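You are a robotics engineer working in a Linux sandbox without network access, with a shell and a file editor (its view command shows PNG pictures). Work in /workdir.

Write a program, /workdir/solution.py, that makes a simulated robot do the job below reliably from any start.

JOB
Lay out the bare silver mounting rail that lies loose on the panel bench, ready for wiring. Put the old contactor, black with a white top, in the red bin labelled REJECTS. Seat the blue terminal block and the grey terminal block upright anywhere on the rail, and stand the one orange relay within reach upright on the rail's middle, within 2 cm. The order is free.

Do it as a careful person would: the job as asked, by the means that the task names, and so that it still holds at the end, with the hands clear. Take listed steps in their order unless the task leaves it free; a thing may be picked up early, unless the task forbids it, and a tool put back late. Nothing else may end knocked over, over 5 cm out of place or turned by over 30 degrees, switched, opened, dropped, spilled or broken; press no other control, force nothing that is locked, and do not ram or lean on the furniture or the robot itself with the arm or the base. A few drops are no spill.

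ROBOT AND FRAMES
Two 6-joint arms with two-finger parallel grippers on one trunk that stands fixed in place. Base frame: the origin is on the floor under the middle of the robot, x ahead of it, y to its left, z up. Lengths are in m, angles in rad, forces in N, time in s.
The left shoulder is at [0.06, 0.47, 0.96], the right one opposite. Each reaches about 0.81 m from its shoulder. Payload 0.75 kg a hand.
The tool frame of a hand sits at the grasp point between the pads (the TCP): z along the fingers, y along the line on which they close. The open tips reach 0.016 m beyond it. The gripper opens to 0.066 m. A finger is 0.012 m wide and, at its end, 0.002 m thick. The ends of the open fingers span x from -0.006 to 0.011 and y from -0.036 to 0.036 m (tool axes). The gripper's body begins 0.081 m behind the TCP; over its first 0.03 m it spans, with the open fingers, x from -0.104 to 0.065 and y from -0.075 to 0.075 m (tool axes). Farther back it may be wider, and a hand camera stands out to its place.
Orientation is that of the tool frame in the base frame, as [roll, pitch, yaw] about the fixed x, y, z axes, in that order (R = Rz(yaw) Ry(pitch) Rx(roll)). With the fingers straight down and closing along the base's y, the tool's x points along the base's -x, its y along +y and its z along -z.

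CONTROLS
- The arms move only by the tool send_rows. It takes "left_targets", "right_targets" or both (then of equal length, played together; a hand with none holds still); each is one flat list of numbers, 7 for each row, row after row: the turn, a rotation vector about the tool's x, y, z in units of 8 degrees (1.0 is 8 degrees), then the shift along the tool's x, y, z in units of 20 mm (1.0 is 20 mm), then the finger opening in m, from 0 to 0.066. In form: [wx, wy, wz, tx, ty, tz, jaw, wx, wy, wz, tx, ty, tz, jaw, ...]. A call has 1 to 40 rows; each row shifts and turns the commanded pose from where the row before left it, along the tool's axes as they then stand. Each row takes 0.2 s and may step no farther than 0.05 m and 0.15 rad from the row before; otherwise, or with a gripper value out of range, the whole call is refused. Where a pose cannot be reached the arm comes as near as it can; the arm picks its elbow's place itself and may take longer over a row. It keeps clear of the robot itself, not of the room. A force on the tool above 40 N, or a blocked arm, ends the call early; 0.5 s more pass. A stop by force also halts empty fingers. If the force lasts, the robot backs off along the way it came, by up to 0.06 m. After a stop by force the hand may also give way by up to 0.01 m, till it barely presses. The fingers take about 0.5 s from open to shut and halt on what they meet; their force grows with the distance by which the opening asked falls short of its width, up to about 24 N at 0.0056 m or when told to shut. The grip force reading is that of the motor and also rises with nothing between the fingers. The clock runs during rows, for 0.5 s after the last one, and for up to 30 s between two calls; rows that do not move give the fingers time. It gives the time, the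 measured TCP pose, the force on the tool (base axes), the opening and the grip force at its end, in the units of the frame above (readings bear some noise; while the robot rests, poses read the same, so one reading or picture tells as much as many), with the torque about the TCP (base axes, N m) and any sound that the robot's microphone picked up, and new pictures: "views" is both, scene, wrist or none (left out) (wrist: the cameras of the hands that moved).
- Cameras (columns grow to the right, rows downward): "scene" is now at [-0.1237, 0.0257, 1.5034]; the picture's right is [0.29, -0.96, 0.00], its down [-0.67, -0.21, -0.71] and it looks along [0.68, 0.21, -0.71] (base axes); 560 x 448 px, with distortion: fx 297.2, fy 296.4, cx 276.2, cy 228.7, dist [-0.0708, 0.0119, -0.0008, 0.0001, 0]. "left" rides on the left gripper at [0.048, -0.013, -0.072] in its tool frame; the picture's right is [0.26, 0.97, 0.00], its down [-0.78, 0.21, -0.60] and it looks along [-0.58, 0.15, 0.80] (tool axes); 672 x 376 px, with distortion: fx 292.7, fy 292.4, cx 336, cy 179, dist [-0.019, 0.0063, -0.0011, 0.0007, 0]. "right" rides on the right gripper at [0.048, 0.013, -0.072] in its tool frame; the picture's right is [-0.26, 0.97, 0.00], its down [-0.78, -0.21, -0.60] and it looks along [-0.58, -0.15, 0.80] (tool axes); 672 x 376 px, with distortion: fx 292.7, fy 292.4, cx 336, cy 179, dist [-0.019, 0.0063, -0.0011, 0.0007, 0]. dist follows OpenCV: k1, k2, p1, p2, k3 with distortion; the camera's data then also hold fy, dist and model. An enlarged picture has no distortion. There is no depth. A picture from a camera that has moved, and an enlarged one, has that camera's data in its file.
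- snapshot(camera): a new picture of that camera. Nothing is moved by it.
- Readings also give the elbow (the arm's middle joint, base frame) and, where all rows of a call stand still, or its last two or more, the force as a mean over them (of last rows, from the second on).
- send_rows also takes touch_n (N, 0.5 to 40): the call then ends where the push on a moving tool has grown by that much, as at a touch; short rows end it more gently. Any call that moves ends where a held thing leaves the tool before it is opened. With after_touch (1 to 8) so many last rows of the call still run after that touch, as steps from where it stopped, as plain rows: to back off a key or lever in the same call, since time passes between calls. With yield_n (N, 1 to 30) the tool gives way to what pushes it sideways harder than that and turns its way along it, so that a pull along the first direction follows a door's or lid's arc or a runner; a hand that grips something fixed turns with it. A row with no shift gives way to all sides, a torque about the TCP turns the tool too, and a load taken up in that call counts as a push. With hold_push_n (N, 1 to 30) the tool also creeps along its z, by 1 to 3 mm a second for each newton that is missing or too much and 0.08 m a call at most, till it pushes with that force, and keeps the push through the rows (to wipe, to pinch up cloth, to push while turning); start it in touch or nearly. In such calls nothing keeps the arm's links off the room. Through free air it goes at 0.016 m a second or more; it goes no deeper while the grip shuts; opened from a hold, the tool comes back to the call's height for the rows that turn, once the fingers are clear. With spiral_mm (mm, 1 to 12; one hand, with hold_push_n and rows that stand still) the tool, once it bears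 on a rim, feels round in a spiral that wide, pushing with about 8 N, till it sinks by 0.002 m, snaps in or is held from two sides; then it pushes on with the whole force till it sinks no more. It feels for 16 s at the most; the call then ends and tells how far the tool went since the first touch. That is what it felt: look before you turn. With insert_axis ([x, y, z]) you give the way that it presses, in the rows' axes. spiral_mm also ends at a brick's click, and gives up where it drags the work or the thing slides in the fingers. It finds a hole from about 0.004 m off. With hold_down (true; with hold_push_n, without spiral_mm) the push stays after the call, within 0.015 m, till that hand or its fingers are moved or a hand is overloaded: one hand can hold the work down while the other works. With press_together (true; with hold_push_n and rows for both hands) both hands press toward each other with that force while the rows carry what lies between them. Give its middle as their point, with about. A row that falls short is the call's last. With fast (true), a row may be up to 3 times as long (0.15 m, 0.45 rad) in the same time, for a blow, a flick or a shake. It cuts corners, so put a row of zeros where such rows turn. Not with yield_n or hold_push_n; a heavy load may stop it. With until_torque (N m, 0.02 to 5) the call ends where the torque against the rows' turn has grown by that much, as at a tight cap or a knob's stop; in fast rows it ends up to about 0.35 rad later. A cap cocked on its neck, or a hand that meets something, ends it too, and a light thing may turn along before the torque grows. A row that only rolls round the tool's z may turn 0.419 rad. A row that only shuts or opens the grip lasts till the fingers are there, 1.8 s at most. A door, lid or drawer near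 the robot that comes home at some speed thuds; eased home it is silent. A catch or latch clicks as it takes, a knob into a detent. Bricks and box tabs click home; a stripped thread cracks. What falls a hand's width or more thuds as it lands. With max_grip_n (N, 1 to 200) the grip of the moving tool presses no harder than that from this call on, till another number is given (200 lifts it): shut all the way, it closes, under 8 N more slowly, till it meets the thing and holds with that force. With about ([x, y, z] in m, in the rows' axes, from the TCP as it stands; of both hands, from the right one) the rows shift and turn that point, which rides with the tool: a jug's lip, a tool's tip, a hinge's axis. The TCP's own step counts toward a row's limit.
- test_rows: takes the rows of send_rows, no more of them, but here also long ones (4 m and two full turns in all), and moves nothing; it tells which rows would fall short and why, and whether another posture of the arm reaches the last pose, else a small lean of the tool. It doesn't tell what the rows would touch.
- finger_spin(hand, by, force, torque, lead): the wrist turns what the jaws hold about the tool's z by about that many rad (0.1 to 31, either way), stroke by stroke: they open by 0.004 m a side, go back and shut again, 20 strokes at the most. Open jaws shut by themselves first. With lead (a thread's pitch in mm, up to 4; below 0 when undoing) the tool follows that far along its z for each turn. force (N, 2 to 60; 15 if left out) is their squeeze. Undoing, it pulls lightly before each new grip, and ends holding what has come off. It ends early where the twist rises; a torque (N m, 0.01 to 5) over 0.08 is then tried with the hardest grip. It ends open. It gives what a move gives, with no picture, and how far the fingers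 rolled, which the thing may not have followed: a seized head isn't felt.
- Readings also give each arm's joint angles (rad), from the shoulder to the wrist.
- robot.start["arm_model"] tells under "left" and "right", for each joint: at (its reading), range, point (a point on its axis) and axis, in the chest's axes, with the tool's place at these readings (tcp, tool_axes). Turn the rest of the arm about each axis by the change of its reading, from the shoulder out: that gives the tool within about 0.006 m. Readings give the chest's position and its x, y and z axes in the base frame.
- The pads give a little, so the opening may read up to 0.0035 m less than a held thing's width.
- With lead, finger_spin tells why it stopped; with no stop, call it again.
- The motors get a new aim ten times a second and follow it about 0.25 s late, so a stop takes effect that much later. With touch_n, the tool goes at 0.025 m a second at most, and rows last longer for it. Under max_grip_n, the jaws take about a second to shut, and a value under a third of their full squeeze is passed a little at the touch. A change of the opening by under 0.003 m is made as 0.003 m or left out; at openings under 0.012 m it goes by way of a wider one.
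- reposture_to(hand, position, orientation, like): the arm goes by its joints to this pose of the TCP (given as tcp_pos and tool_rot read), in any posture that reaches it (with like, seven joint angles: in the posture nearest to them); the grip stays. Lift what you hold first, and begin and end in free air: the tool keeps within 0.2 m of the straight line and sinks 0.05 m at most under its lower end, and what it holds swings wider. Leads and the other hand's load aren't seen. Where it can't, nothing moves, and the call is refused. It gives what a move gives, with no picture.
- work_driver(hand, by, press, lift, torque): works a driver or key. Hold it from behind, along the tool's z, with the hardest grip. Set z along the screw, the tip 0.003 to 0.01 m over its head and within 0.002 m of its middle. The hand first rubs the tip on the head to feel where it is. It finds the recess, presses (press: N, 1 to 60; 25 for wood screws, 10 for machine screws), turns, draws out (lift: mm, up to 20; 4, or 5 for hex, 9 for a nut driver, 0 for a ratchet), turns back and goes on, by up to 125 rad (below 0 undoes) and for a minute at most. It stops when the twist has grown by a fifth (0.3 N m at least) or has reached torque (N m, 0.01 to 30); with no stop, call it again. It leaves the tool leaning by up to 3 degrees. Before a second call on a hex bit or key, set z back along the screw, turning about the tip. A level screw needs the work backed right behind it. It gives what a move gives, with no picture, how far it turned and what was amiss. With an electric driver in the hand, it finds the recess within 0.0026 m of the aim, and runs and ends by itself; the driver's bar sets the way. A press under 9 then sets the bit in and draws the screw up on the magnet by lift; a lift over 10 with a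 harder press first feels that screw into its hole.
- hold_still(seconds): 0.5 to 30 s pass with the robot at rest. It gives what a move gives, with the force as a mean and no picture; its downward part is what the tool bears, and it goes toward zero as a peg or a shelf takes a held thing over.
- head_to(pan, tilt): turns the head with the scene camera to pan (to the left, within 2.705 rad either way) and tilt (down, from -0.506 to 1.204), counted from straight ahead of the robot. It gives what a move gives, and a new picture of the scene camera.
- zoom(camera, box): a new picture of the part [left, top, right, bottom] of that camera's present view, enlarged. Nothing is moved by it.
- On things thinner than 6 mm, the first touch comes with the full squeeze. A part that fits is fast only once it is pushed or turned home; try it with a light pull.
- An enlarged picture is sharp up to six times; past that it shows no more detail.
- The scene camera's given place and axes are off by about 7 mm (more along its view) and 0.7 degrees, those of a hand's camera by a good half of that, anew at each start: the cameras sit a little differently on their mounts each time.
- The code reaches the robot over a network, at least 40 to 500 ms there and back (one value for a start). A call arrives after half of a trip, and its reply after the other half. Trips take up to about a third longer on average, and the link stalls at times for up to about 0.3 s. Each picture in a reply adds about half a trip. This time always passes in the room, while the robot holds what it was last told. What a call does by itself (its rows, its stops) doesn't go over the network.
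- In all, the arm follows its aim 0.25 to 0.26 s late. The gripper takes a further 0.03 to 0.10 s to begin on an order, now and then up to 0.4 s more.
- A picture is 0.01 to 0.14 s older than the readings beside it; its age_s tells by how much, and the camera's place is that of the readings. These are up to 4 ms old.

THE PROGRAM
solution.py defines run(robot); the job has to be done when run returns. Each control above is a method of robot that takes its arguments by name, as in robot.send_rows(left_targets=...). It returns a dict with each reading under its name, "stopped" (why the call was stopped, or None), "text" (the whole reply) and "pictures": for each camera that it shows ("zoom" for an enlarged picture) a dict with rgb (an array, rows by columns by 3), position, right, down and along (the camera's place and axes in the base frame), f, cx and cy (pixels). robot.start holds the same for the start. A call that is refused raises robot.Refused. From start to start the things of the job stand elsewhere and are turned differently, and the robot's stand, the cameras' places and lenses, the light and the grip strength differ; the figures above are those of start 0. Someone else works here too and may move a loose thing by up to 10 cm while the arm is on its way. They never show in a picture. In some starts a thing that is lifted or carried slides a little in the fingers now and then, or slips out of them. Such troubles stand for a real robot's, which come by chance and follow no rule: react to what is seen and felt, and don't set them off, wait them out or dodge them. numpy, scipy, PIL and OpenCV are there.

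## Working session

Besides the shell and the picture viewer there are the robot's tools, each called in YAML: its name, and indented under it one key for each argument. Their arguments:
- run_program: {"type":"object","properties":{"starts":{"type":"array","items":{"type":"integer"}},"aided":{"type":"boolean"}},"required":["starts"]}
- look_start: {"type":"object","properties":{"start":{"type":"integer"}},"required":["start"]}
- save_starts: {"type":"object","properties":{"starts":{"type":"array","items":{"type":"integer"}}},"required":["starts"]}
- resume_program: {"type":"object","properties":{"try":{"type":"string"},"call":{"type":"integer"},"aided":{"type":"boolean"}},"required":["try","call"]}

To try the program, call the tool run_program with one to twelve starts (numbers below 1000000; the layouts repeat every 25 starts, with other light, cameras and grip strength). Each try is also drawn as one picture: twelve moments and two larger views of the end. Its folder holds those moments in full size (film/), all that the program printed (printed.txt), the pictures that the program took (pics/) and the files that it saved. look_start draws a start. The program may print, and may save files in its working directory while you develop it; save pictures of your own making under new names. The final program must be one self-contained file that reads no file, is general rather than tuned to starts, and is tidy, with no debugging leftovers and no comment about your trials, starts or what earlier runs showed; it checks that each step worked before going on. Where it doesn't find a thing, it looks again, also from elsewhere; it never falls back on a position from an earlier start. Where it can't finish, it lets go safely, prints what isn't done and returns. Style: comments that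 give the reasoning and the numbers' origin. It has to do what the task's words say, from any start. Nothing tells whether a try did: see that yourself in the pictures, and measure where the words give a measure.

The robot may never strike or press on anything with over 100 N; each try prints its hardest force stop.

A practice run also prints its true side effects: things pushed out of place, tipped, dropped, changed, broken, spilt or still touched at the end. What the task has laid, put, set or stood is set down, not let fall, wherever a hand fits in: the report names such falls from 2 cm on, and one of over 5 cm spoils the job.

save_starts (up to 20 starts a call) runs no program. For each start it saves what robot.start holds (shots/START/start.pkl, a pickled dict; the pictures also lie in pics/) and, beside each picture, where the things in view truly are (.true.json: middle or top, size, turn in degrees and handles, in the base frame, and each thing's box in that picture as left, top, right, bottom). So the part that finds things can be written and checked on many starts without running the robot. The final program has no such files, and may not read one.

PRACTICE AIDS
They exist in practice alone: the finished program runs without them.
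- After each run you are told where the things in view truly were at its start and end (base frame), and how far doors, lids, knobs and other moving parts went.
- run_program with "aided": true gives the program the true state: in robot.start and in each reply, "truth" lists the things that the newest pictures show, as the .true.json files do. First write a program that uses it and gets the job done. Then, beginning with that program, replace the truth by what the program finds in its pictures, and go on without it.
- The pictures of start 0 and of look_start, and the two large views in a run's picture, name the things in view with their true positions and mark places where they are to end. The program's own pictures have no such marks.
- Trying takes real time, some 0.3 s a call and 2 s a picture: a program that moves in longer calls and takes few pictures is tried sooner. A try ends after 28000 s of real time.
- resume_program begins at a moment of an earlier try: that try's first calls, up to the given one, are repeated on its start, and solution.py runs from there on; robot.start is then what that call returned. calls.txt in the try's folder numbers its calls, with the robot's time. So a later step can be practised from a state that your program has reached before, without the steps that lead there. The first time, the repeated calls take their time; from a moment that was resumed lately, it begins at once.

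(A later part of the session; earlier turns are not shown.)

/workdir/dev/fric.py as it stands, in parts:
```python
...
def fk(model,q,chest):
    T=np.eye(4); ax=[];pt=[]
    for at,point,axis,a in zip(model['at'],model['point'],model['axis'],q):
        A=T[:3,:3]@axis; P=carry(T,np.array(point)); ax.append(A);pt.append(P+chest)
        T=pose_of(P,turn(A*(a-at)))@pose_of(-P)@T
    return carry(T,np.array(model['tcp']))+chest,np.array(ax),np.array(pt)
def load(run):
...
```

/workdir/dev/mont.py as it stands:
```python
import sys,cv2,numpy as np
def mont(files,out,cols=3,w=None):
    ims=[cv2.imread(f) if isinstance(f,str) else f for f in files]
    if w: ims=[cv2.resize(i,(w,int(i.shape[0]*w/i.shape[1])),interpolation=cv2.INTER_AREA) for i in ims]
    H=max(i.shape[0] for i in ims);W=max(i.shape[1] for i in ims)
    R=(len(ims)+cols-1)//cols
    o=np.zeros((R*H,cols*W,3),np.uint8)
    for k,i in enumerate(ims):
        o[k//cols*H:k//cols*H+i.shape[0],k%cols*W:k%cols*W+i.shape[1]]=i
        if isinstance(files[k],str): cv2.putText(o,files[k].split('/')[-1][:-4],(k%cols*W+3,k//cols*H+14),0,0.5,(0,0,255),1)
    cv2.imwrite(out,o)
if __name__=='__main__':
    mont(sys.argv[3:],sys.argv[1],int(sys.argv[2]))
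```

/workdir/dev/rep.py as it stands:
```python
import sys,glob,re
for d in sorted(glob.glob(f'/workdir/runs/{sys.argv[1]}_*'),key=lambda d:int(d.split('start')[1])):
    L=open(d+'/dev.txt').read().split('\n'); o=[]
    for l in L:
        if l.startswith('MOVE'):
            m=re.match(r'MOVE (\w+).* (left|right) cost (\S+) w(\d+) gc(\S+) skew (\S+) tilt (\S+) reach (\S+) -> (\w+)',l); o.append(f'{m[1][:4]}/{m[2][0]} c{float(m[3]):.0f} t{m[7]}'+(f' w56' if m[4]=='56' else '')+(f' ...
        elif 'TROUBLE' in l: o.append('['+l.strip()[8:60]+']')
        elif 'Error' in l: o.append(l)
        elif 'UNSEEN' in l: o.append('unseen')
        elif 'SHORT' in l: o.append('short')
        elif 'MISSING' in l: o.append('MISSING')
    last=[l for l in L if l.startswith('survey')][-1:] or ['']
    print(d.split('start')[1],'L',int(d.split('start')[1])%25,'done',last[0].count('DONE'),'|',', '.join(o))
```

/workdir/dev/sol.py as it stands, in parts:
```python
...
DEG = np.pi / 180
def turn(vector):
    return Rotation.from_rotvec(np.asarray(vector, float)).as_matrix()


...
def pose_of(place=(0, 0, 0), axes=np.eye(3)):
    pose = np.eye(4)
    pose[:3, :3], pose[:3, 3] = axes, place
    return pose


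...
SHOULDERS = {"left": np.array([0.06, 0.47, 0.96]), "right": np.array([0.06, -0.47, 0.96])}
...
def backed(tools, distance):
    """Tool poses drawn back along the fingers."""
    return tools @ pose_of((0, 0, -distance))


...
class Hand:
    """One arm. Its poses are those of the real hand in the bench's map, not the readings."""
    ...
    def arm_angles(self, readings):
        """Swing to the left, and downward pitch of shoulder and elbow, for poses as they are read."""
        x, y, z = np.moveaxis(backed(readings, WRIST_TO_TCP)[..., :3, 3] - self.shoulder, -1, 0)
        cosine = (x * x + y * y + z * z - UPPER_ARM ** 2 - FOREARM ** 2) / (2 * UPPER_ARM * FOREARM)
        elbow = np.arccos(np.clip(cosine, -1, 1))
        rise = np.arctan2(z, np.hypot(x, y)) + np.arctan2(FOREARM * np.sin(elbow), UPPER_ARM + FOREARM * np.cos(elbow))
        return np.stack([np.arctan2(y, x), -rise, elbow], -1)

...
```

```bash
cd /workdir/dev; export OMP_NUM_THREADS=1; python3 rep.py 012 | sed 's/(take) the \(left\|right\) arm stopped[^]]*/T-stop/g; s/(set) the \(left\|right\) arm stopped[^]]*/S-stop/g' | cut -c1-500; cat > t6.py <<'E'
from util import *
rd=lambda r,h:pose_of(r[h+'_tcp_pos'],Rotation.from_euler('xyz',r[h+'_tool_rot']).as_matrix())
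data=[]
for run in sorted(glob.glob('../runs/01[12]_*')):
    st,J=pickle.load(open(run+'/rows.pkl','rb')); cmd={h:rd(st,h) for h in SHOULDERS}; o=''
    for k,r in J:
        h='left' if 'left_targets' in k else 'right'
        rows=np.reshape(k[h+'_targets'],(-1,7)); ds=[]
        W=lambda T:backed(T,0.2)[:3,3]-SHOULDERS[h]
        for row in rows:
            cmd[h]=cmd[h]@pose_of(row[3:6]*.02,turn(row[:3]*8*DEG)); ds.append(norm(W(cmd[h])))
        R=rd(r,h); w=W(R); F=np.array(r[h+'_force'])
        if r['stopped']:
            cmd[h]=R; n=int(r['stopped'].split('row ')[1].split()[0])
            if 'left the tool' not in r['stopped']: o+=f' [{min(ds[max(0,n-3)],9)*1e3:.0f}>{ds[n-1]*1e3:.0f} now {norm(w)*1e3:.0f} z{R[2,3]*1e3:.0f} w{r[h+"_width"]*1e3:.0f}]'
        elif norm(rows[:,3:6],axis=1).sum()>0.2: data.append((norm(w),norm(F),F@w/norm(w),r[h+'_width']>0.04 and r[h+'_width']<0.046))
    print(run[-3:],o)
data=np.array(data)
for a in np.arange(0.50,0.61,0.01):
    m=(data[:,0]>=a)&(data[:,0]<a+0.01)
    if m.any(): print(f'{a:.2f}',m.sum(),'F pct',np.percentile(data[m,1],[50,90,100]),'radial',np.percentile(data[m,2],[0,50,100]))
E
python3 t6.py
```

```text
37 L 12 done 4 | cont/l c2 t0, rela/l c1 t15, grey/l c1 t0, blue/l c1 t-8
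107 L 7 done 4 | cont/l c9 t52, [take) the left arm stopped: stopped in row 7 (left h], cont/l c10 t53, [set) the left arm stopped: stopped in row 11 (left h], cont/l c10 t-45, [take) the contactor slipped out], cont/l c10 t45, [set) the left arm stopped: stopped in row 7 (left ha], rela/r c4 t45, grey/l c11 t45 s15, grey/l c2 t15, blue/l c2 t15
111 L 11 done 4 | cont/l c5 t-30, [set) the left arm stopped: stopped in row 15 (left h], cont/l c4 t30, [take) the contactor is not where it was], cont/l c14 t52, [take) the left arm stopped: stopped in row 7 (left h], cont/l c15 t45, [take) the left arm stopped: stopped in row 9 (left h], cont/l c11 t-37, [take) the left arm stopped: stopped in row 5 (left h], cont/l c13 t-37, [take) the left arm stopped: stopped in row 3 (left h], cont/l c15 t-37, [set) the left arm stopped: stopped in row 15
114 L 14 done 4 | cont/l c9 t45, [set) the left arm stopped: stopped in row 4 (left ha], rela/r c2 t30, grey/r c13 t45, blue/r c9 t37
115 L 15 done 3 | cont/r c43 t-45>spot, short, short, [set) the right arm stopped: stopped in row 5 (right ], MISSING, rela/r c2 t22, MISSING, grey/l c14 t45 w56, MISSING, blue/l c20 t22>spot, MISSING, blue/r c4 t30, MISSING
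116 L 16 done 2 | cont/l c13 t37, [set) the left arm stopped: stopped in row 3 (left ha], MISSING, rela/r c18 t8>spot, MISSING, rela/l c4 t22, grey/r c47 t60 s30>spot, short, unseen, unseen, short, short, short, unseen, short, short, short, short, unseen, short, [set) the right arm stopped: stopped in row 15 (right]
119 L 19 done 0 | cont/l c9 t-45, [take) the left arm stopped: stopped in row 5 (left h], cont/l c8 t45, [take) the left arm stopped: stopped in row 8 (left h], cont/l c11 t45, [take) the left arm stopped: stopped in row 5 (left h], cont/l c10 t-45, short, short, short, short, short, short, [set) the left arm refused: row 14 steps farther than]
120 L 20 done 4 | cont/r c23 t30>spot, cont/l c8 t-45, [set) the left arm stopped: stopped in row 8 (left ha], rela/r c3 t30, [set) the rail is not where it was], [set) the relay slipped out], rela/r c90 t7>spot, rela/r c23 t-37>spot, [set) the relay could not be lined up], rela/r c2 t30, grey/l c36 t-45, [set) the left arm stopped: stopped in row 17 (left h], blue/l c10 t38
121 L 21 done 1 | cont/l c6 t-37, rela/r c19 t60
t12 
t23 
rt5 
107  [597>597 now 599 z932 w42] [600>600 now 601 z1023 w45] [600>600 now 599 z1028 w45] [590>588 now 591 z946 w42] [601>601 now 599 z991 w42]
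111  [596>588 now 595 z1024 w45] [598>595 now 597 z1039 w45] [551>551 now 552 z928 w45] [570>569 now 571 z927 w45] [580>581 now 580 z930 w45] [573>572 now 573 z927 w45] [591>584 now 587 z1032 w45] [598>585 now 598 z1025 w45] [600>593 now 599 z1035 w45] [595>574 now 594 z1010 w45] [594>583 now 593 z1023 w45] [598>597 now 600 z1018 w45] [600>600 now 597 z1005 w45]
114  [592>581 now 592 z1021 w42] [596>585 now 597 z1038 w42]
115  [505>505 now 593 z1025 w42]
116  [596>585 now 596 z1021 w44] [600>594 now 599 z1032 w44] [518>523 now 266 z988 w15] [433>436 now 431 z844 w15] [496>499 now 459 z915 w39]
119  [588>588 now 588 z932 w42] [590>590 now 589 z933 w42] [585>586 now 583 z936 w42] [513>516 now 600 z999 w42] [572>571 now 592 z931 w66]
120  [585>574 now 586 z1032 w41] [590>588 now 590 z1043 w41] [599>575 now 598 z1011 w15]
121  [598>581 now 597 z1088 w59]
t37 
0.50 66 F pct [17.1 20.3 25.4] radial [-21.3 -16.6  23.8]
0.51 34 F pct [ 8.9 20.6 25.2] radial [-20.9   1.2  23.9]
0.52 49 F pct [ 9.  22.2 24.1] radial [-22.6   3.6  22.9]
0.53 64 F pct [19.9 24.5 26.3] radial [-24.    4.1  24.9]
0.54 97 F pct [16.7 26.5 32.6] radial [-26.7   4.7  30.6]
0.55 87 F pct [22.6 28.9 32. ] radial [-26.6   5.3  31.1]
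0.56 103 F pct [23.8 31.4 33.8] radial [-28.7   0.8  32.9]
0.57 74 F pct [26.8 32.7 37.9] radial [-32.2 -15.   36.9]
0.58 55 F pct [31.  36.7 38.4] radial [-38.4  -2.   37.5]
0.59 49 F pct [29.  36.8 38.4] radial [-36.1   2.7  36.7]
0.60 17 F pct [17.2 34.2 35. ] radial [-34.4  -9.4  34.3]
```

```bash
cd /workdir/dev; export OMP_NUM_THREADS=1; grep -v "^  look" ../runs/012_start119/dev.txt | cut -c1-170 | head -32; cat > t7.py <<'E'
from fric import *
import sys
h0=Hand.__new__(Hand)
rd=lambda r,h:pose_of(r[h+'_tcp_pos'],Rotation.from_euler('xyz',r[h+'_tool_rot']).as_matrix())
D={}
for run in sorted(glob.glob('../runs/01[12]_*')):
    st,J=pickle.load(open(run+'/rows.pkl','rb')); cmd={h:rd(st,h) for h in SHOULDERS}; bad={h:0 for h in SHOULDERS}
    for k,r in J:
        h='left' if 'left_targets' in k else 'right'; h0.shoulder=SHOULDERS[h]
        for row in np.reshape(k[h+'_targets'],(-1,7)): cmd[h]=cmd[h]@pose_of(row[3:6]*.02,turn(row[:3]*8*DEG))
        R=rd(r,h)
        if r['stopped']: cmd[h]=R; bad[h]=0; continue
        if 'short' in r['text']: bad[h]=1
        if bad[h]: continue
        lead=h0.arm_angles(cmd[h])-h0.arm_angles(R); w=backed(R,.2)[:3,3]-h0.shoulder
        q=np.array(r[h+'_joint angles']); p,ax,pt=fk(st['arm_model'][h],q,np.array(st['chest position']))
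        I=[0,1,3,4,5,6]; Jm=np.vstack([np.cross(ax,R[:3,3]-pt).T,ax.T])[:,I]
        F=np.array(r[h+'_force']); tau=Jm.T@np.r_[F,r[h+'_moment']]
        D.setdefault((run[-3:],h),[]).append([norm(w),*lead,F@w/norm(w),*tau[:3],tau[4],0.04<r[h+'_width']<0.046])
pickle.dump(D,open('D.pkl','wb'))
np.set_printoptions(precision=2)
for key,d in D.items():
    d=np.array(d); m=(d[:,0]>0.4)&(d[:,0]<0.53)
    if m.sum()>15:
        print(key,m.sum(),'sh',np.polyfit(d[m,2],d[m,6],1),np.corrcoef(d[m,2],d[m,6])[0,1].round(2),'el',np.polyfit(d[m,3],d[m,7],1),np.corrcoef(d[m,3],d[m,7])[0,1].round(2),'tau sh',np.percentile(d[m,6],[3,97]),'el',np.percentile(d[m,7],[3,97]))
d=np.concatenate([np.array(v) for v in D.values()])
for a in (0.45,0.5,0.53,0.55,0.57,0.58,0.59,0.597):
    m=(d[:,0]>a)&(d[:,0]<a+0.012)
    A=np.c_[d[m,2],d[m,3],np.ones(m.sum())]; c=np.linalg.lstsq(A,d[m,4],rcond=None)[0]
    print(a,m.sum(),'Fr = per mrad',c[:2]/1e3,'+',c[2].round(1),'rms',np.std(A@c-d[m,4]).round(1),'tau sh',np.percentile(d[m,6],[3,97]),'el',np.percentile(d[m,7],[3,97]))
E
python3 t7.py
```

```text
    go 671mm miss [-0.1  6.2 -8.5] 1.3deg F [-4.0, -12.1, -10.7]  t=8 lead [-14 -16 -10] sh [-20 -16] 
calib left [-2.1  0.5  0.5]
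    go 667mm miss [  0.4  -3.4 -10.3] 1.8deg F [-4.4, 12.8, -10.9]  t=17 lead [  8 -14 -19] sh [-20 -14] 
calib right [ 4.7 -1.3  0.5]
survey1 bin 1.00 671,196,-0 y0 l0 | blue 1.00 366,-7,-0 y49 l0 | cont 0.95 530,-66,-0 y111 l0 | rela 1.00 544,-185,0 y85 l0 | rail 1.00 490,4,0 y37 l0 | grey 1.00 580,6,-
MOVE contactor left cost 8.7 w41 gc1 skew 0 tilt -45 reach 0.587 -> bin [671.4 195.9]
    go 861mm miss [ -9.4  -7.  -12.7] 2.5deg F [23.0, -21.3, 2.9]  t=38 lead [ -2 -36   2] sh [-36 -16] 
    go 40mm miss [ 0.7  1.2 17.9] 1.2deg F [-18.0, 17.8, -2.0]  t=42 lead [-5  7 -2] sh [-36   7] 
    go 31mm miss [ 1.1  0.2 -0.5] 0.1deg F [-18.7, 17.7, -0.8]  t=45 lead [-6  3  6] sh [-36   3] 
    go 30mm miss [-0.6 -0.8 -0.2] 0.3deg F [-22.4, 22.1, -2.3]  t=48 lead [-5  6 -4] sh [-36   6] 
  fingers 0 -> 41.6
    go 28mm miss [ -1.4  -1.5 -25.4] 2.0deg F [20.3, -21.0, -11.3]  t=54 lead [  2 -75  11] sh [-75 -15] 
 TROUBLE(take) the left arm stopped: stopped in row 5 (left hand): the force on the tool passed its limit at 40 N (the readings are from after the stop); the commanded po
  fingers 66 -> 65.7
    go 51mm miss [-1.4  2.  28.5] 2.3deg F [22.2, -22.0, 0.7]  t=61 lead [  3 -28   3] sh [-28 -15] 
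    go 871mm miss [-9.4 -2.6 -1.8] 1.2deg F [-4.8, -11.7, -10.5]  t=71 lead [-30   1 -29] sh [-28   1] 
survey6 bin 1.00 671,196,-0 y0 l0 | blue 0.95 366,-7,-0 y49 l0 | rela 0.92 544,-185,0 y85 l0 | rail 1.00 490,4,-0 y37 l0 | grey 0.93 580,6,-0 y18 l0 | cont 0.95 524,-59,-
MOVE contactor left cost 8.5 w41 gc1 skew 0 tilt 45 reach 0.588 -> bin [655.4 195.9]
    go 823mm miss [ -9.1 -10.4  14.6] 1.4deg F [2.2, -1.3, 6.0]  t=83 lead [-1 23 -1] sh [-28  23] 
    go 53mm miss [ 3.4 -0.5  4.9] 0.8deg F [-19.4, 19.0, -2.6]  t=88 lead [-5 19 -9] sh [-28  19] 
    go 18mm miss [-0.8 -0.   1.4] 0.2deg F [-17.2, 16.3, -0.5]  t=91 lead [ -3  24 -13] sh [-28  24] 
    go 31mm miss [ 1.1 -1.4 -1.7] 0.3deg F [-21.6, 21.8, -1.6]  t=94 lead [-2 17 -8] sh [-28  17] 
  fingers 0 -> 41.6
 TROUBLE(take) the left arm stopped: stopped in row 8 (left hand): the force on the tool passed its limit at 40 N (the readings are from after the stop); the commanded po
  fingers 66 -> 65.7
    go 51mm miss [ 0.  -3.1  2.8] 0.8deg F [22.1, -22.4, 0.6]  t=104 lead [  3 -28   3] sh [-28  17] 
    go 879mm miss [ -4.3   1.7 -17.6] 3.0deg F [-5.7, -12.4, -10.3]  t=116 lead [-31   5 -56] sh [-28   5] 
survey11 bin 1.00 671,196,-0 y0 l0 | blue 0.95 366,-7,-0 y49 l0 | rela 1.00 544,-185,-0 y85 l0 | rail 1.00 490,4,-0 y37 l0 | grey 0.93 580,5,0 y17 l0 | cont 0.99 521,-55,
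MOVE contactor left cost 11.1 w41 gc1 skew 0 tilt 45 reach 0.587 -> bin [655.3 195.9]
    go 818mm miss [ -3.5 -14.   18.3] 1.8deg F [1.5, -2.4, 6.3]  t=128 lead [ 2  9 16] sh [-28   9] 
    go 49mm miss [1.  2.6 5.8] 0.6deg F [-18.8, 17.8, -3.0]  t=132 lead [ -4  23 -20] sh [-28  23] 
    go 21mm miss [ 0.4 -1.6 -0.4] 0.1deg F [-17.5, 18.7, -1.5]  t=135 lead [-2 16 -8] sh [-28  16] 
('t12', 'left') 64 sh [-62.47  -0.81] -0.56 el [-301.66    1.49] -0.76 tau sh [-3.98  4.17] el [-5.71  5.09]
('t23', 'left') 19 sh [-96.2    1.25] -0.77 el [-307.61    0.83] -0.76 tau sh [-2.94  6.48] el [-3.33  6.04]
('t23', 'right') 55 sh [-76.14  -0.03] -0.66 el [-285.19    0.32] -0.77 tau sh [-2.99  5.08] el [-5.01  5.51]
('rt5', 'left') 17 sh [-120.6    -0.44] -0.82 el [-168.34    1.14] -0.9 tau sh [-2.36  3.63] el [-2.04  4.71]
('rt5', 'right') 38 sh [-84.64  -0.56] -0.57 el [-245.9     0.49] -0.8 tau sh [-4.53  4.41] el [-5.52  5.47]
('107', 'left') 58 sh [-80.4   -0.18] -0.55 el [-156.35   -2.27] -0.74 tau sh [-5.31  4.3 ] el [-5.78  5.01]
('107', 'right') 21 sh [-110.27   -0.34] -0.83 el [-145.11    0.24] -0.72 tau sh [-3.72  4.13] el [-3.81  4.23]
('111', 'left') 35 sh [-94.35  -0.28] -0.77 el [-178.76   -2.87] -0.8 tau sh [-3.62  1.14] el [-4.11  4.6 ]
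('114', 'right') 39 sh [-90.41  -0.75] -0.58 el [-260.96   -0.75] -0.87 tau sh [-4.47  2.04] el [-4.03  5.71]
('115', 'left') 30 sh [-126.98   -0.64] -0.74 el [-286.48    0.4 ] -0.92 tau sh [-3.75  4.14] el [-3.84  5.17]
('120', 'left') 27 sh [-53.67  -0.91] -0.21 el [-176.08    0.11] -0.72 tau sh [-5.49  1.5 ] el [-5.26  5.56]
('120', 'right') 60 sh [-102.77   -0.03] -0.8 el [-246.3     0.49] -0.76 tau sh [-3.09  4.33] el [-3.04  4.58]
('t37', 'left') 52 sh [-110.46   -1.12] -0.78 el [-244.34   -0.1 ] -0.74 tau sh [-4.38  4.6 ] el [-5.12  4.66]
0.45 31 Fr = per mrad [-0.16  0.07] + -3.0 rms 7.8 tau sh [-3.02  4.14] el [-3.55  4.99]
0.5 102 Fr = per mrad [-0.09  0.5 ] + -1.8 rms 9.0 tau sh [-3.62  1.5 ] el [-5.41  5.1 ]
0.53 130 Fr = per mrad [-0.37  0.71] + -2.6 rms 11.0 tau sh [-6.7   4.53] el [-6.53  6.04]
0.55 179 Fr = per mrad [-0.5   0.67] + -5.4 rms 10.7 tau sh [-4.9  5. ] el [-6.76  6.36]
0.57 143 Fr = per mrad [-0.84  0.01] + -11.0 rms 14.1 tau sh [-3.96  3.58] el [-6.62  6.83]
0.58 103 Fr = per mrad [-0.62  0.32] + -11.3 rms 17.3 tau sh [-5.3   7.83] el [-7.14  7.71]
0.59 93 Fr = per mrad [-0.78 -0.19] + -9.8 rms 18.9 tau sh [-4.74  5.76] el [-7.26  7.18]
0.597 48 Fr = per mrad [-0.53 -0.37] + -11.0 rms 17.1 tau sh [-3.03  5.71] el [-4.8  6.9]
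```

```bash
cd /workdir/dev; export OMP_NUM_THREADS=1; python3 - <<'E'
from fric import *
st,o=load('../runs/010_start23'); o=o['right']
st,J=pickle.load(open('../runs/010_start23/rows.pkl','rb')); J=[r for k,r in J if 'right_targets' in k]
q0=o[0][0]
for i,(q,d,e,tau,w,bad) in enumerate(o):
    if 5<i<58 and (i<19 or i>23) or i in(76,79,81,84): print(i,((q-q0)*1e3)[[0,1,2,4]].astype(int),'lead',(d*1e3)[[0,1,2,4]].round().astype(int),'tau',tau,'F',J[i]['right_force'],J[i]['right_moment'])
E
```

```text
6 [ -2   1 -49  60] lead [ 0  1 -7  2] tau [0.9 2.5 5.4 0.  3.  0. ] F [-12.0, -8.7, -7.5] [0.27, -0.19, 0.0]
7 [ -4   3 -63  76] lead [ 0  1 -7 -1] tau [ 0.5  2.9  5.8 -0.1  3.1  0. ] F [-11.7, -9.4, -8.5] [0.25, -0.2, -0.02]
8 [ -4   3 -70  86] lead [  1   1 -13   3] tau [ 0.4  3.   5.1 -0.1  2.6  0. ] F [-9.4, -7.4, -8.2] [0.29, -0.18, -0.03]
9 [ -4   3 -72  83] lead [ 1  0  3 -7] tau [-0.2 -1.6 -2.   0.1 -0.7  0. ] F [3.0, 1.9, 4.2] [-0.14, 0.34, 0.09]
10 [ -4   3 -63  69] lead [ 0  1  7 -6] tau [ 0.1 -2.2 -3.5  0.2 -1.6 -0. ] F [5.7, 5.2, 6.1] [-0.27, 0.27, 0.07]
11 [ -4   3 -51  57] lead [ 1  1  9 -7] tau [-0.2 -2.3 -3.5  0.1 -1.5  0. ] F [5.8, 4.7, 6.1] [-0.24, 0.29, 0.05]
12 [ -4   3 -41  46] lead [ 0  2 10 -8] tau [ 0.5 -3.  -3.5  0.2 -1.3 -0. ] F [3.6, 4.4, 7.1] [-0.33, 0.22, 0.03]
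13 [ -4   3 -27  30] lead [ 1  4  5 -4] tau [-0.2 -3.  -3.5 -0.  -1.3 -0.1] F [4.6, 3.4, 6.9] [-0.33, 0.2, 0.06]
14 [ -4   3 -20  19] lead [ 0  5 10 -6] tau [ 0.1 -2.6 -2.7  0.1 -0.8 -0. ] F [2.6, 2.5, 6.0] [-0.34, 0.26, 0.05]
15 [ -4   3 -11   7] lead [ 1  5 15 -8] tau [-0.1 -3.1 -2.7  0.1 -0.7 -0. ] F [1.5, 1.1, 6.5] [-0.29, 0.22, 0.03]
16 [-4  3  2 -5] lead [ 0  6 11 -7] tau [ 0.4 -3.3 -3.2  0.2 -1.  -0.1] F [2.3, 2.9, 7.1] [-0.33, 0.22, 0.07]
17 [-4  3  4 -3] lead [ 1  5 -1  2] tau [ 0.2  0.5  2.5 -0.1  1.4 -0. ] F [-6.8, -5.6, -2.8] [0.21, -0.25, -0.02]
18 [-4  3 -4 12] lead [ 1  3 -4 -1] tau [ 0.4  1.9  5.5 -0.1  3.2  0. ] F [-12.8, -10.6, -6.4] [0.24, -0.21, -0.03]
24 [ -4   5 -72  86] lead [ 1 -3 -9  2] tau [ 0.6  2.7  4.2 -0.   2.  -0. ] F [-7.7, -5.5, -7.1] [0.24, -0.24, 0.03]
25 [-4  3  7 -7] lead [ 1  5  6 -6] tau [ 0.2 -2.6 -3.1  0.1 -1.2 -0.1] F [3.7, 3.7, 6.0] [-0.33, 0.2, 0.04]
26 [-4 12  4 -7] lead [  1  12 -11   1] tau [ 1.   1.4  5.5 -0.1  3.5 -0.1] F [-14.7, -10.8, -5.1] [0.0, -0.19, -0.02]
27 [ -4  24 -16   0] lead [  1  13 -10   0] tau [ 0.7  2.2  6.3 -0.2  3.6 -0. ] F [-15.1, -11.8, -7.0] [0.17, -0.3, -0.05]
28 [ -4  36 -32   4] lead [  1  16 -18   5] tau [ 1.   1.3  5.6 -0.   3.5  0. ] F [-15.5, -11.5, -5.4] [0.21, -0.27, -0.06]
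29 [ -4  54 -58  12] lead [  2  12 -12   3] tau [ 0.8  1.6  5.8 -0.   3.6  0. ] F [-15.3, -12.0, -5.9] [0.27, -0.21, 0.0]
30 [ -4  68 -77  19] lead [  2  14 -14   4] tau [ 0.4  2.1  6.4 -0.1  3.8  0. ] F [-15.8, -13.2, -6.8] [0.28, -0.18, -0.02]
31 [  -4   82 -102   26] lead [  2  14 -15   4] tau [-0.1  2.1  6.3 -0.3  3.8  0. ] F [-15.1, -13.9, -6.8] [0.28, -0.19, 0.01]
32 [  -4  101 -129   35] lead [  2  11 -12   4] tau [ 0.3  1.8  6.  -0.1  3.8  0. ] F [-15.5, -13.3, -6.2] [0.27, -0.18, 0.0]
33 [  -4  115 -151   44] lead [  3  11 -12   3] tau [-0.2  2.2  6.3 -0.3  3.9  0. ] F [-15.3, -14.2, -6.9] [0.28, -0.17, -0.02]
34 [  -4  115 -149   44] lead [ 3 -4  8 -4] tau [-0.  -2.3 -3.8  0.3 -2.   0. ] F [7.3, 6.4, 5.5] [-0.11, 0.24, 0.06]
35 [  -4  115 -121   35] lead [  2 -19   6  -5] tau [-0.9 -1.3 -5.   0.  -3.1  0. ] F [14.1, 10.5, 4.8] [-0.22, 0.31, 0.03]
36 [  -4  115 -100   26] lead [  2 -34   8  -4] tau [-1.3  0.2 -5.5 -0.1 -4.   0. ] F [19.4, 14.4, 2.5] [-0.27, 0.28, 0.02]
37 [ -4 101 -79  21] lead [  2 -35  11  -8] tau [-1.  -0.  -5.8  0.  -4.1  0. ] F [19.3, 15.0, 2.9] [-0.23, 0.26, 0.03]
38 [ -4  85 -58  14] lead [  1 -35  12  -9] tau [-0.6 -0.5 -6.1  0.  -4.2 -0. ] F [18.8, 15.4, 3.8] [-0.33, 0.21, 0.0]
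39 [ -4  71 -37   7] lead [  1 -34  10  -5] tau [-0.4 -0.4 -5.9  0.1 -4.  -0.1] F [17.8, 15.0, 3.6] [-0.33, 0.2, 0.05]
40 [ -4  54 -13  -2] lead [  2 -31   7  -4] tau [-0.8 -0.3 -5.9 -0.  -4.  -0. ] F [18.2, 14.4, 3.4] [-0.29, 0.2, 0.01]
41 [-4 42  6 -7] lead [  1 -34  10  -6] tau [-0.7  0.3 -5.3 -0.1 -3.7 -0.1] F [17.7, 14.0, 2.3] [-0.32, 0.23, 0.05]
42 [-4 42  2 -7] lead [  1 -19  -7  -1] tau [ 0.   3.5  3.8 -0.3  1.4 -0. ] F [-3.8, -3.3, -7.2] [0.06, -0.17, -0.01]
43 [ -4  42 -16  -3] lead [  1  -4 -11   4] tau [ 0.2  3.2  5.2 -0.3  2.5 -0.1] F [-9.1, -7.7, -7.8] [0.15, -0.33, -0.03]
44 [ -4  42 -39   5] lead [  2  11 -11   3] tau [1.4 1.3 5.4 0.1 3.4 0. ] F [-15.5, -10.4, -5.3] [0.21, -0.23, -0.05]
45 [ -4  57 -62  12] lead [  1  11 -12   4] tau [ 0.9  1.6  5.8 -0.   3.5  0. ] F [-15.4, -11.7, -6.0] [0.26, -0.26, -0.03]
46 [ -4  70 -81  19] lead [  1  12 -13   4] tau [ 0.4  1.6  5.7 -0.1  3.5  0. ] F [-14.9, -12.4, -5.8] [0.26, -0.19, -0.03]
47 [  -4   82 -100   26] lead [  2  14 -14   4] tau [ 0.5  1.6  5.7 -0.1  3.6 -0. ] F [-15.3, -12.5, -5.8] [0.23, -0.23, -0.02]
48 [  -4   96 -125   35] lead [  2  15 -14   3] tau [ 0.8  1.6  6.  -0.   3.8  0. ] F [-16.4, -12.9, -6.0] [0.28, -0.2, -0.01]
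49 [  -4  111 -147   44] lead [  3  15 -17   5] tau [ 0.5  1.8  5.9 -0.1  3.7  0.1] F [-15.9, -13.0, -6.2] [0.3, -0.21, -0.06]
50 [-4 42  6 -7] lead [  1 -33  10  -7] tau [-0.3  0.2 -5.4  0.1 -3.7 -0. ] F [17.3, 14.8, 2.5] [-0.28, 0.26, 0.05]
51 [ 1 40  9 -9] lead [  5 -32   7  -6] tau [-0.8  0.5 -3.7  0.  -2.7  0. ] F [13.3, 10.1, 1.4] [-0.16, 0.3, 0.04]
52 [ 10  40   9 -10] lead [  6 -32   7  -6] tau [-0.8  0.2 -4.1  0.1 -2.8  0. ] F [13.6, 10.4, 2.0] [-0.13, 0.32, 0.1]
53 [ 19  38  11 -12] lead [  5 -31   7  -7] tau [-1.1  0.4 -4.1 -0.1 -2.8  0. ] F [14.4, 10.7, 1.7] [-0.21, 0.34, 0.05]
54 [ 29  38  11 -14] lead [  5 -30   6  -6] tau [-1.   0.2 -4.9 -0.  -3.4  0. ] F [16.3, 12.7, 2.4] [-0.2, 0.35, 0.08]
55 [ 38  38  13 -17] lead [  4 -30   3  -2] tau [-0.7 -0.4 -5.4  0.1 -3.5  0. ] F [16.0, 13.5, 3.5] [-0.19, 0.34, 0.05]
56 [ 47  36  14 -17] lead [  5 -29   2  -2] tau [-0.8  0.9 -3.1 -0.1 -2.4  0. ] F [11.7, 9.3, 0.1] [-0.04, 0.14, 0.02]
57 [ 54  36  14 -17] lead [  6 -28   2  -5] tau [-0.9  1.  -3.2 -0.1 -2.5  0. ] F [12.5, 10.0, 0.2] [-0.09, 0.22, 0.05]
76 [ -6  31 -72  86] lead [  2 -29  -7   0] tau [ 0.4  4.3  3.2 -0.   0.7  0. ] F [-1.0, 0.1, -8.4] [0.24, -0.21, -0.03]
79 [-6 28  7 -7] lead [  2 -17   5  -5] tau [-0.1 -1.  -4.7  0.2 -2.8 -0. ] F [12.3, 10.8, 4.3] [-0.29, 0.23, 0.02]
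81 [ -6  26 -72  86] lead [  2 -24 -11   3] tau [-0.1  3.8  3.1 -0.1  0.8  0. ] F [-1.1, -1.2, -7.8] [0.28, -0.19, -0.04]
84 [-6 24  6 -5] lead [  3 -14   9  -8] tau [-0.2 -1.  -4.2  0.1 -2.5 -0. ] F [10.7, 9.1, 4.1] [-0.27, 0.19, 0.02]
```

```bash
cd /workdir/dev; export OMP_NUM_THREADS=1; python3 - <<'E'
from util import *
h0=Hand.__new__(Hand)
rd=lambda r,h:pose_of(r[h+'_tcp_pos'],Rotation.from_euler('xyz',r[h+'_tool_rot']).as_matrix())
for n in (115,116,119):
    st,J=pickle.load(open(f'../runs/012_start{n}/rows.pkl','rb')); cmd={h:rd(st,h) for h in SHOULDERS}; c=0
    for i,(k,r) in enumerate(J):
        h='left' if 'left_targets' in k else 'right'; h0.shoulder=SHOULDERS[h]; ds=[]
        for row in np.reshape(k[h+'_targets'],(-1,7)): cmd[h]=cmd[h]@pose_of(row[3:6]*.02,turn(row[:3]*8*DEG)); ds.append(norm(backed(cmd[h],.2)[:3,3]-h0.shoulder))
        R=rd(r,h)
        if 'short' in r['text'] and c<2:
            c+=1; print(n,i,[l for l in r['text'].split('\n') if 'short' in l],r[h+'_joint angles'],np.array(ds)*1e3,(cmd[h]-R)[:3,3]*1e3, norm(backed(R,.2)[:3,3]-h0.shoulder))
        if r['stopped']: cmd[h]=R
E
grep -n -A22 "MOVE grey" ../runs/012_start116/dev.txt | cut -c1-190
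```

```text
115 19 ['right hand out of reach, approached as far as the arm can: row 33 (row 33: joint 5 at its end (1 is at the shoulder); short by 0.005 m and 0.052 rad)'] [0.487, 0.834, 0.0, 0.536, 0.75, 2.189, 1.22] [585.3 585.4 585.4 585.4 585.4 586.8 589.8 594.8 599.6 600.7 600.7 600.7 600.7 600.7 600.7 600.7 600.7 600.7 600.7 600.7 600.7 600.7 600.8 600.8 600.8 600.8 600.5 600.2
 600.2 600.2 600.2 600.2 600.2 600.2 600.2 600.2 600.2 600.1 600.1 600.1] [-50.9 -38.8  24.8] 0.5972440167261517
115 20 ['right hand out of reach, approached as far as the arm can: row 1 (row 1: joint 5 at its end (1 is at the shoulder); short by 0.002 m and 0.105 rad)'] [0.487, 0.833, 0.0, 0.539, 0.75, 2.192, 1.211] [600.1 600.  600.  600.  600.  600.  600.  599.9 599.9 599.9 599.9 600.3 600.6 600.3 600.  600.  600.  600.  594.6 589.4 589.4 587.4 583.6 578.1 573.1 569.9 568.4 568.4] [  9.7  79.6 -64.4] 0.5971246522466499
116 93 ["right hand out of reach, approached as far as the arm can: row 14 (row 14: the arm can't take that pose from this posture; short by 0.01 m and 0.087 rad)"] [0.656, 0.634, 0.0, 1.372, -0.063, 0.089, 0.169] [590.8 591.2 592.  592.9 593.4 593.1 593.1 585.5 571.2 551.3 533.5 517.9 504.5 493.3 484.5 478.  473.7 471.5 472.2 473.6 476.4 480.5 485.5 491.3 497.6 504.1 508.5 510.7
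 509.9 509.2 508.2 507.7] [-153.2  -49.9  -23.4] 0.5037903545584519
116 99 ['right hand out of reach, approached as far as the arm can: row 12 (row 12: joint 4 at its end (1 is at the shoulder); short by 0.01 m and 0.017 rad)'] [1.89, -0.014, 0.0, 2.726, 3.054, 0.929, -2.724] [593.1 593.5 594.3 595.4 596.5 597.6 598.6 599.6 600.5 601.4 602.2 603.  603.7 604.3 604.8 605.2 605.6 605.8 606.  606.  605.9 605.7 605.4 605.  604.4 603.8 602.9 602.
 600.8 599.6 598.2 596.6 594.8 592.8 590.7 588.4 585.8 583.1 580.1 576.9] [ 360.  -765.2  -91.3] 0.18220530952458386
119 67 ['left hand out of reach, approached as far as the arm can: row 26 (row 26: joint 5 at its end (1 is at the shoulder); short by 0.009 m and 0.087 rad)'] [0.569, 0.829, 0.0, 0.546, 0.749, 2.197, 1.169] [568.6 569.9 572.8 577.4 582.4 587.9 591.7 593.7 593.7 595.6 599.4 599.5 599.5 599.4 599.4 599.3 599.2 599.1 599.  598.9 598.9 598.8 598.7 598.7 598.7 598.7 598.7 598.8
 598.9 599.  599.1 599.3 599.4 599.6 599.8 599.9 600.1 600.2 600.3 600.3] [ 49.3 111.3   5.5] 0.5967145278155493
119 68 ['left hand out of reach, approached as far as the arm can: row 1 (row 1: joint 5 at its end (1 is at the shoulder); short by 0.011 m and 0.105 rad)'] [0.571, 0.827, 0.0, 0.576, 0.731, 2.192, 1.143] [600.4 600.4 600.4 600.3 600.3 600.2 600.2 600.1 600.  599.9 599.8 599.8 599.7 599.6 599.6 596.7 591.  588.4 588.4 586.2 581.9 575.9 572.2 570.4 570.4 570.4] [274.8  52.  -57.9] 0.5947967623868766
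82:MOVE grey block right cost 46.7 w16 gc10 skew 30 tilt 60 reach 0.596 -> None [424. -64.]
83-    go 839mm miss [-8.5  4.6 10.6] 1.5deg F [2.8, 4.3, 6.0]  t=249 lead [-2 12 11] sh [-44  12] 
84-  look27 grey block far  dp [6.7 1.5 7.7] dr [ 1.3 -1.9  1. ] bin0.72/40 grey0.97/48 fing0.92/114
85-    go 61mm miss [-0.4  4.4  2.9] 1.1deg F [-19.0, -21.2, 0.9]  t=253 lead [ -5  12 -10] sh [-44  12] 
86-  look28 grey block   dp [-0.7 -0.  -0.7] dr [-0.5  0.1 -0. ] bin0.60/47 grey0.91/77 fing0.94/114
87-    go 18mm miss [-0.1 -1.9 -1. ] 0.4deg F [-20.9, -19.0, 2.1]  t=256 lead [ -4  14 -13] sh [-44  14] 
88-  look29 grey block   dp [0.5 0.4 0.2] dr [-0.2  0.3  0. ] bin0.90/34 grey0.97/93 fing0.89/114
89-    go 29mm miss [0.3 2.4 0.3] 0.1deg F [-22.7, -23.5, 2.5]  t=259 lead [-6  0 15] sh [-44   0] 
90-  look30 grey block   dp [-0.4 -1.5 -1.5] dr [ 0.2  0.1 -0.2] grey0.96/119 fing0.88/114
91-  fingers 0 -> 14.9
92-    go 26mm miss [ 0.7 -0.8 -0.6] 0.7deg F [26.5, 25.1, -5.3]  t=264 lead [  1 -45  21] sh [-45   0] 
93- SET cost 25.1 None [424. -64.]
94-    go 216mm miss [147.2  48.5  20.4] 83.2deg F [18.3, 17.0, -4.8]  t=270 lead [-249   85  -23] sh [25 85] SHORT
95-  look31 None far  dp [ -5.7   6.4 -10.6] dr [-0.   1.7  1.6] bin0.97/169 rail0.96/81 rela0.98/96 cont0.13/34 fing0.87/60 held0.98/115 dgrip [ 0.3  0.1 -0.1] [-0.1  0.6  0.1] low 34.6 lea
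96-    go 163mm miss [-139.    28.4   26.4] 3.2deg F [3.5, 2.0, 5.0]  t=277 lead [-474  418 -513] sh [358 418] 
97-  look32 None  UNSEEN dp [-0.1 -0.1 -0.5] dr [-0.1 -0.   0.1] fing0.99/57 held0.90/110 dgrip [ 0.  -0.  -0.5] [ 0.5 -2.4 -0.5] low 48.6 lean 4.5
98-    go 146mm miss [-246.4  -57.8  -11.6] 5.8deg F [8.0, 8.5, -7.6]  t=284 lead [ -683   919 -1572] sh [859 919] 
99-    go 253mm miss [-368.9  -78.9   22.2] 14.6deg F [1.0, -1.2, -6.9]  t=291 lead [-1250  1332 -2142] sh [1272 1332] 
100-    go 378mm miss [-504.7   -1.7   35.8] 31.5deg F [0.7, -12.1, 2.7]  t=297 lead [-2580   970 -1392] sh [970 970] 
101-    go 506mm miss [-500.1  121.5    8. ] 48.0deg F [0.4, -11.2, 8.6]  t=304 lead [ 2512   795 -1655] sh [795 795] 
102-  look33 None  UNSEEN dp [0.  0.2 0. ] dr [ 0.   0.  -0.1] fing0.84/60 held0.94/110 dgrip [ 3.2 -0.4 -0.9] [0.5 4.5 0. ] low 13.1 lean 44.1
103-    go 515mm miss [-481.1  204.6  -14.6] 40.3deg F [-1.1, -16.5, 8.3]  t=310 lead [1432  151 -941] sh [151 151] SHORT
104-    go 523mm miss [-480.8  205.   -14.5] 40.2deg F [-0.8, -13.7, 7.3]  t=312 lead [  354    -1 -1221] sh [-1 -1] SHORT
```

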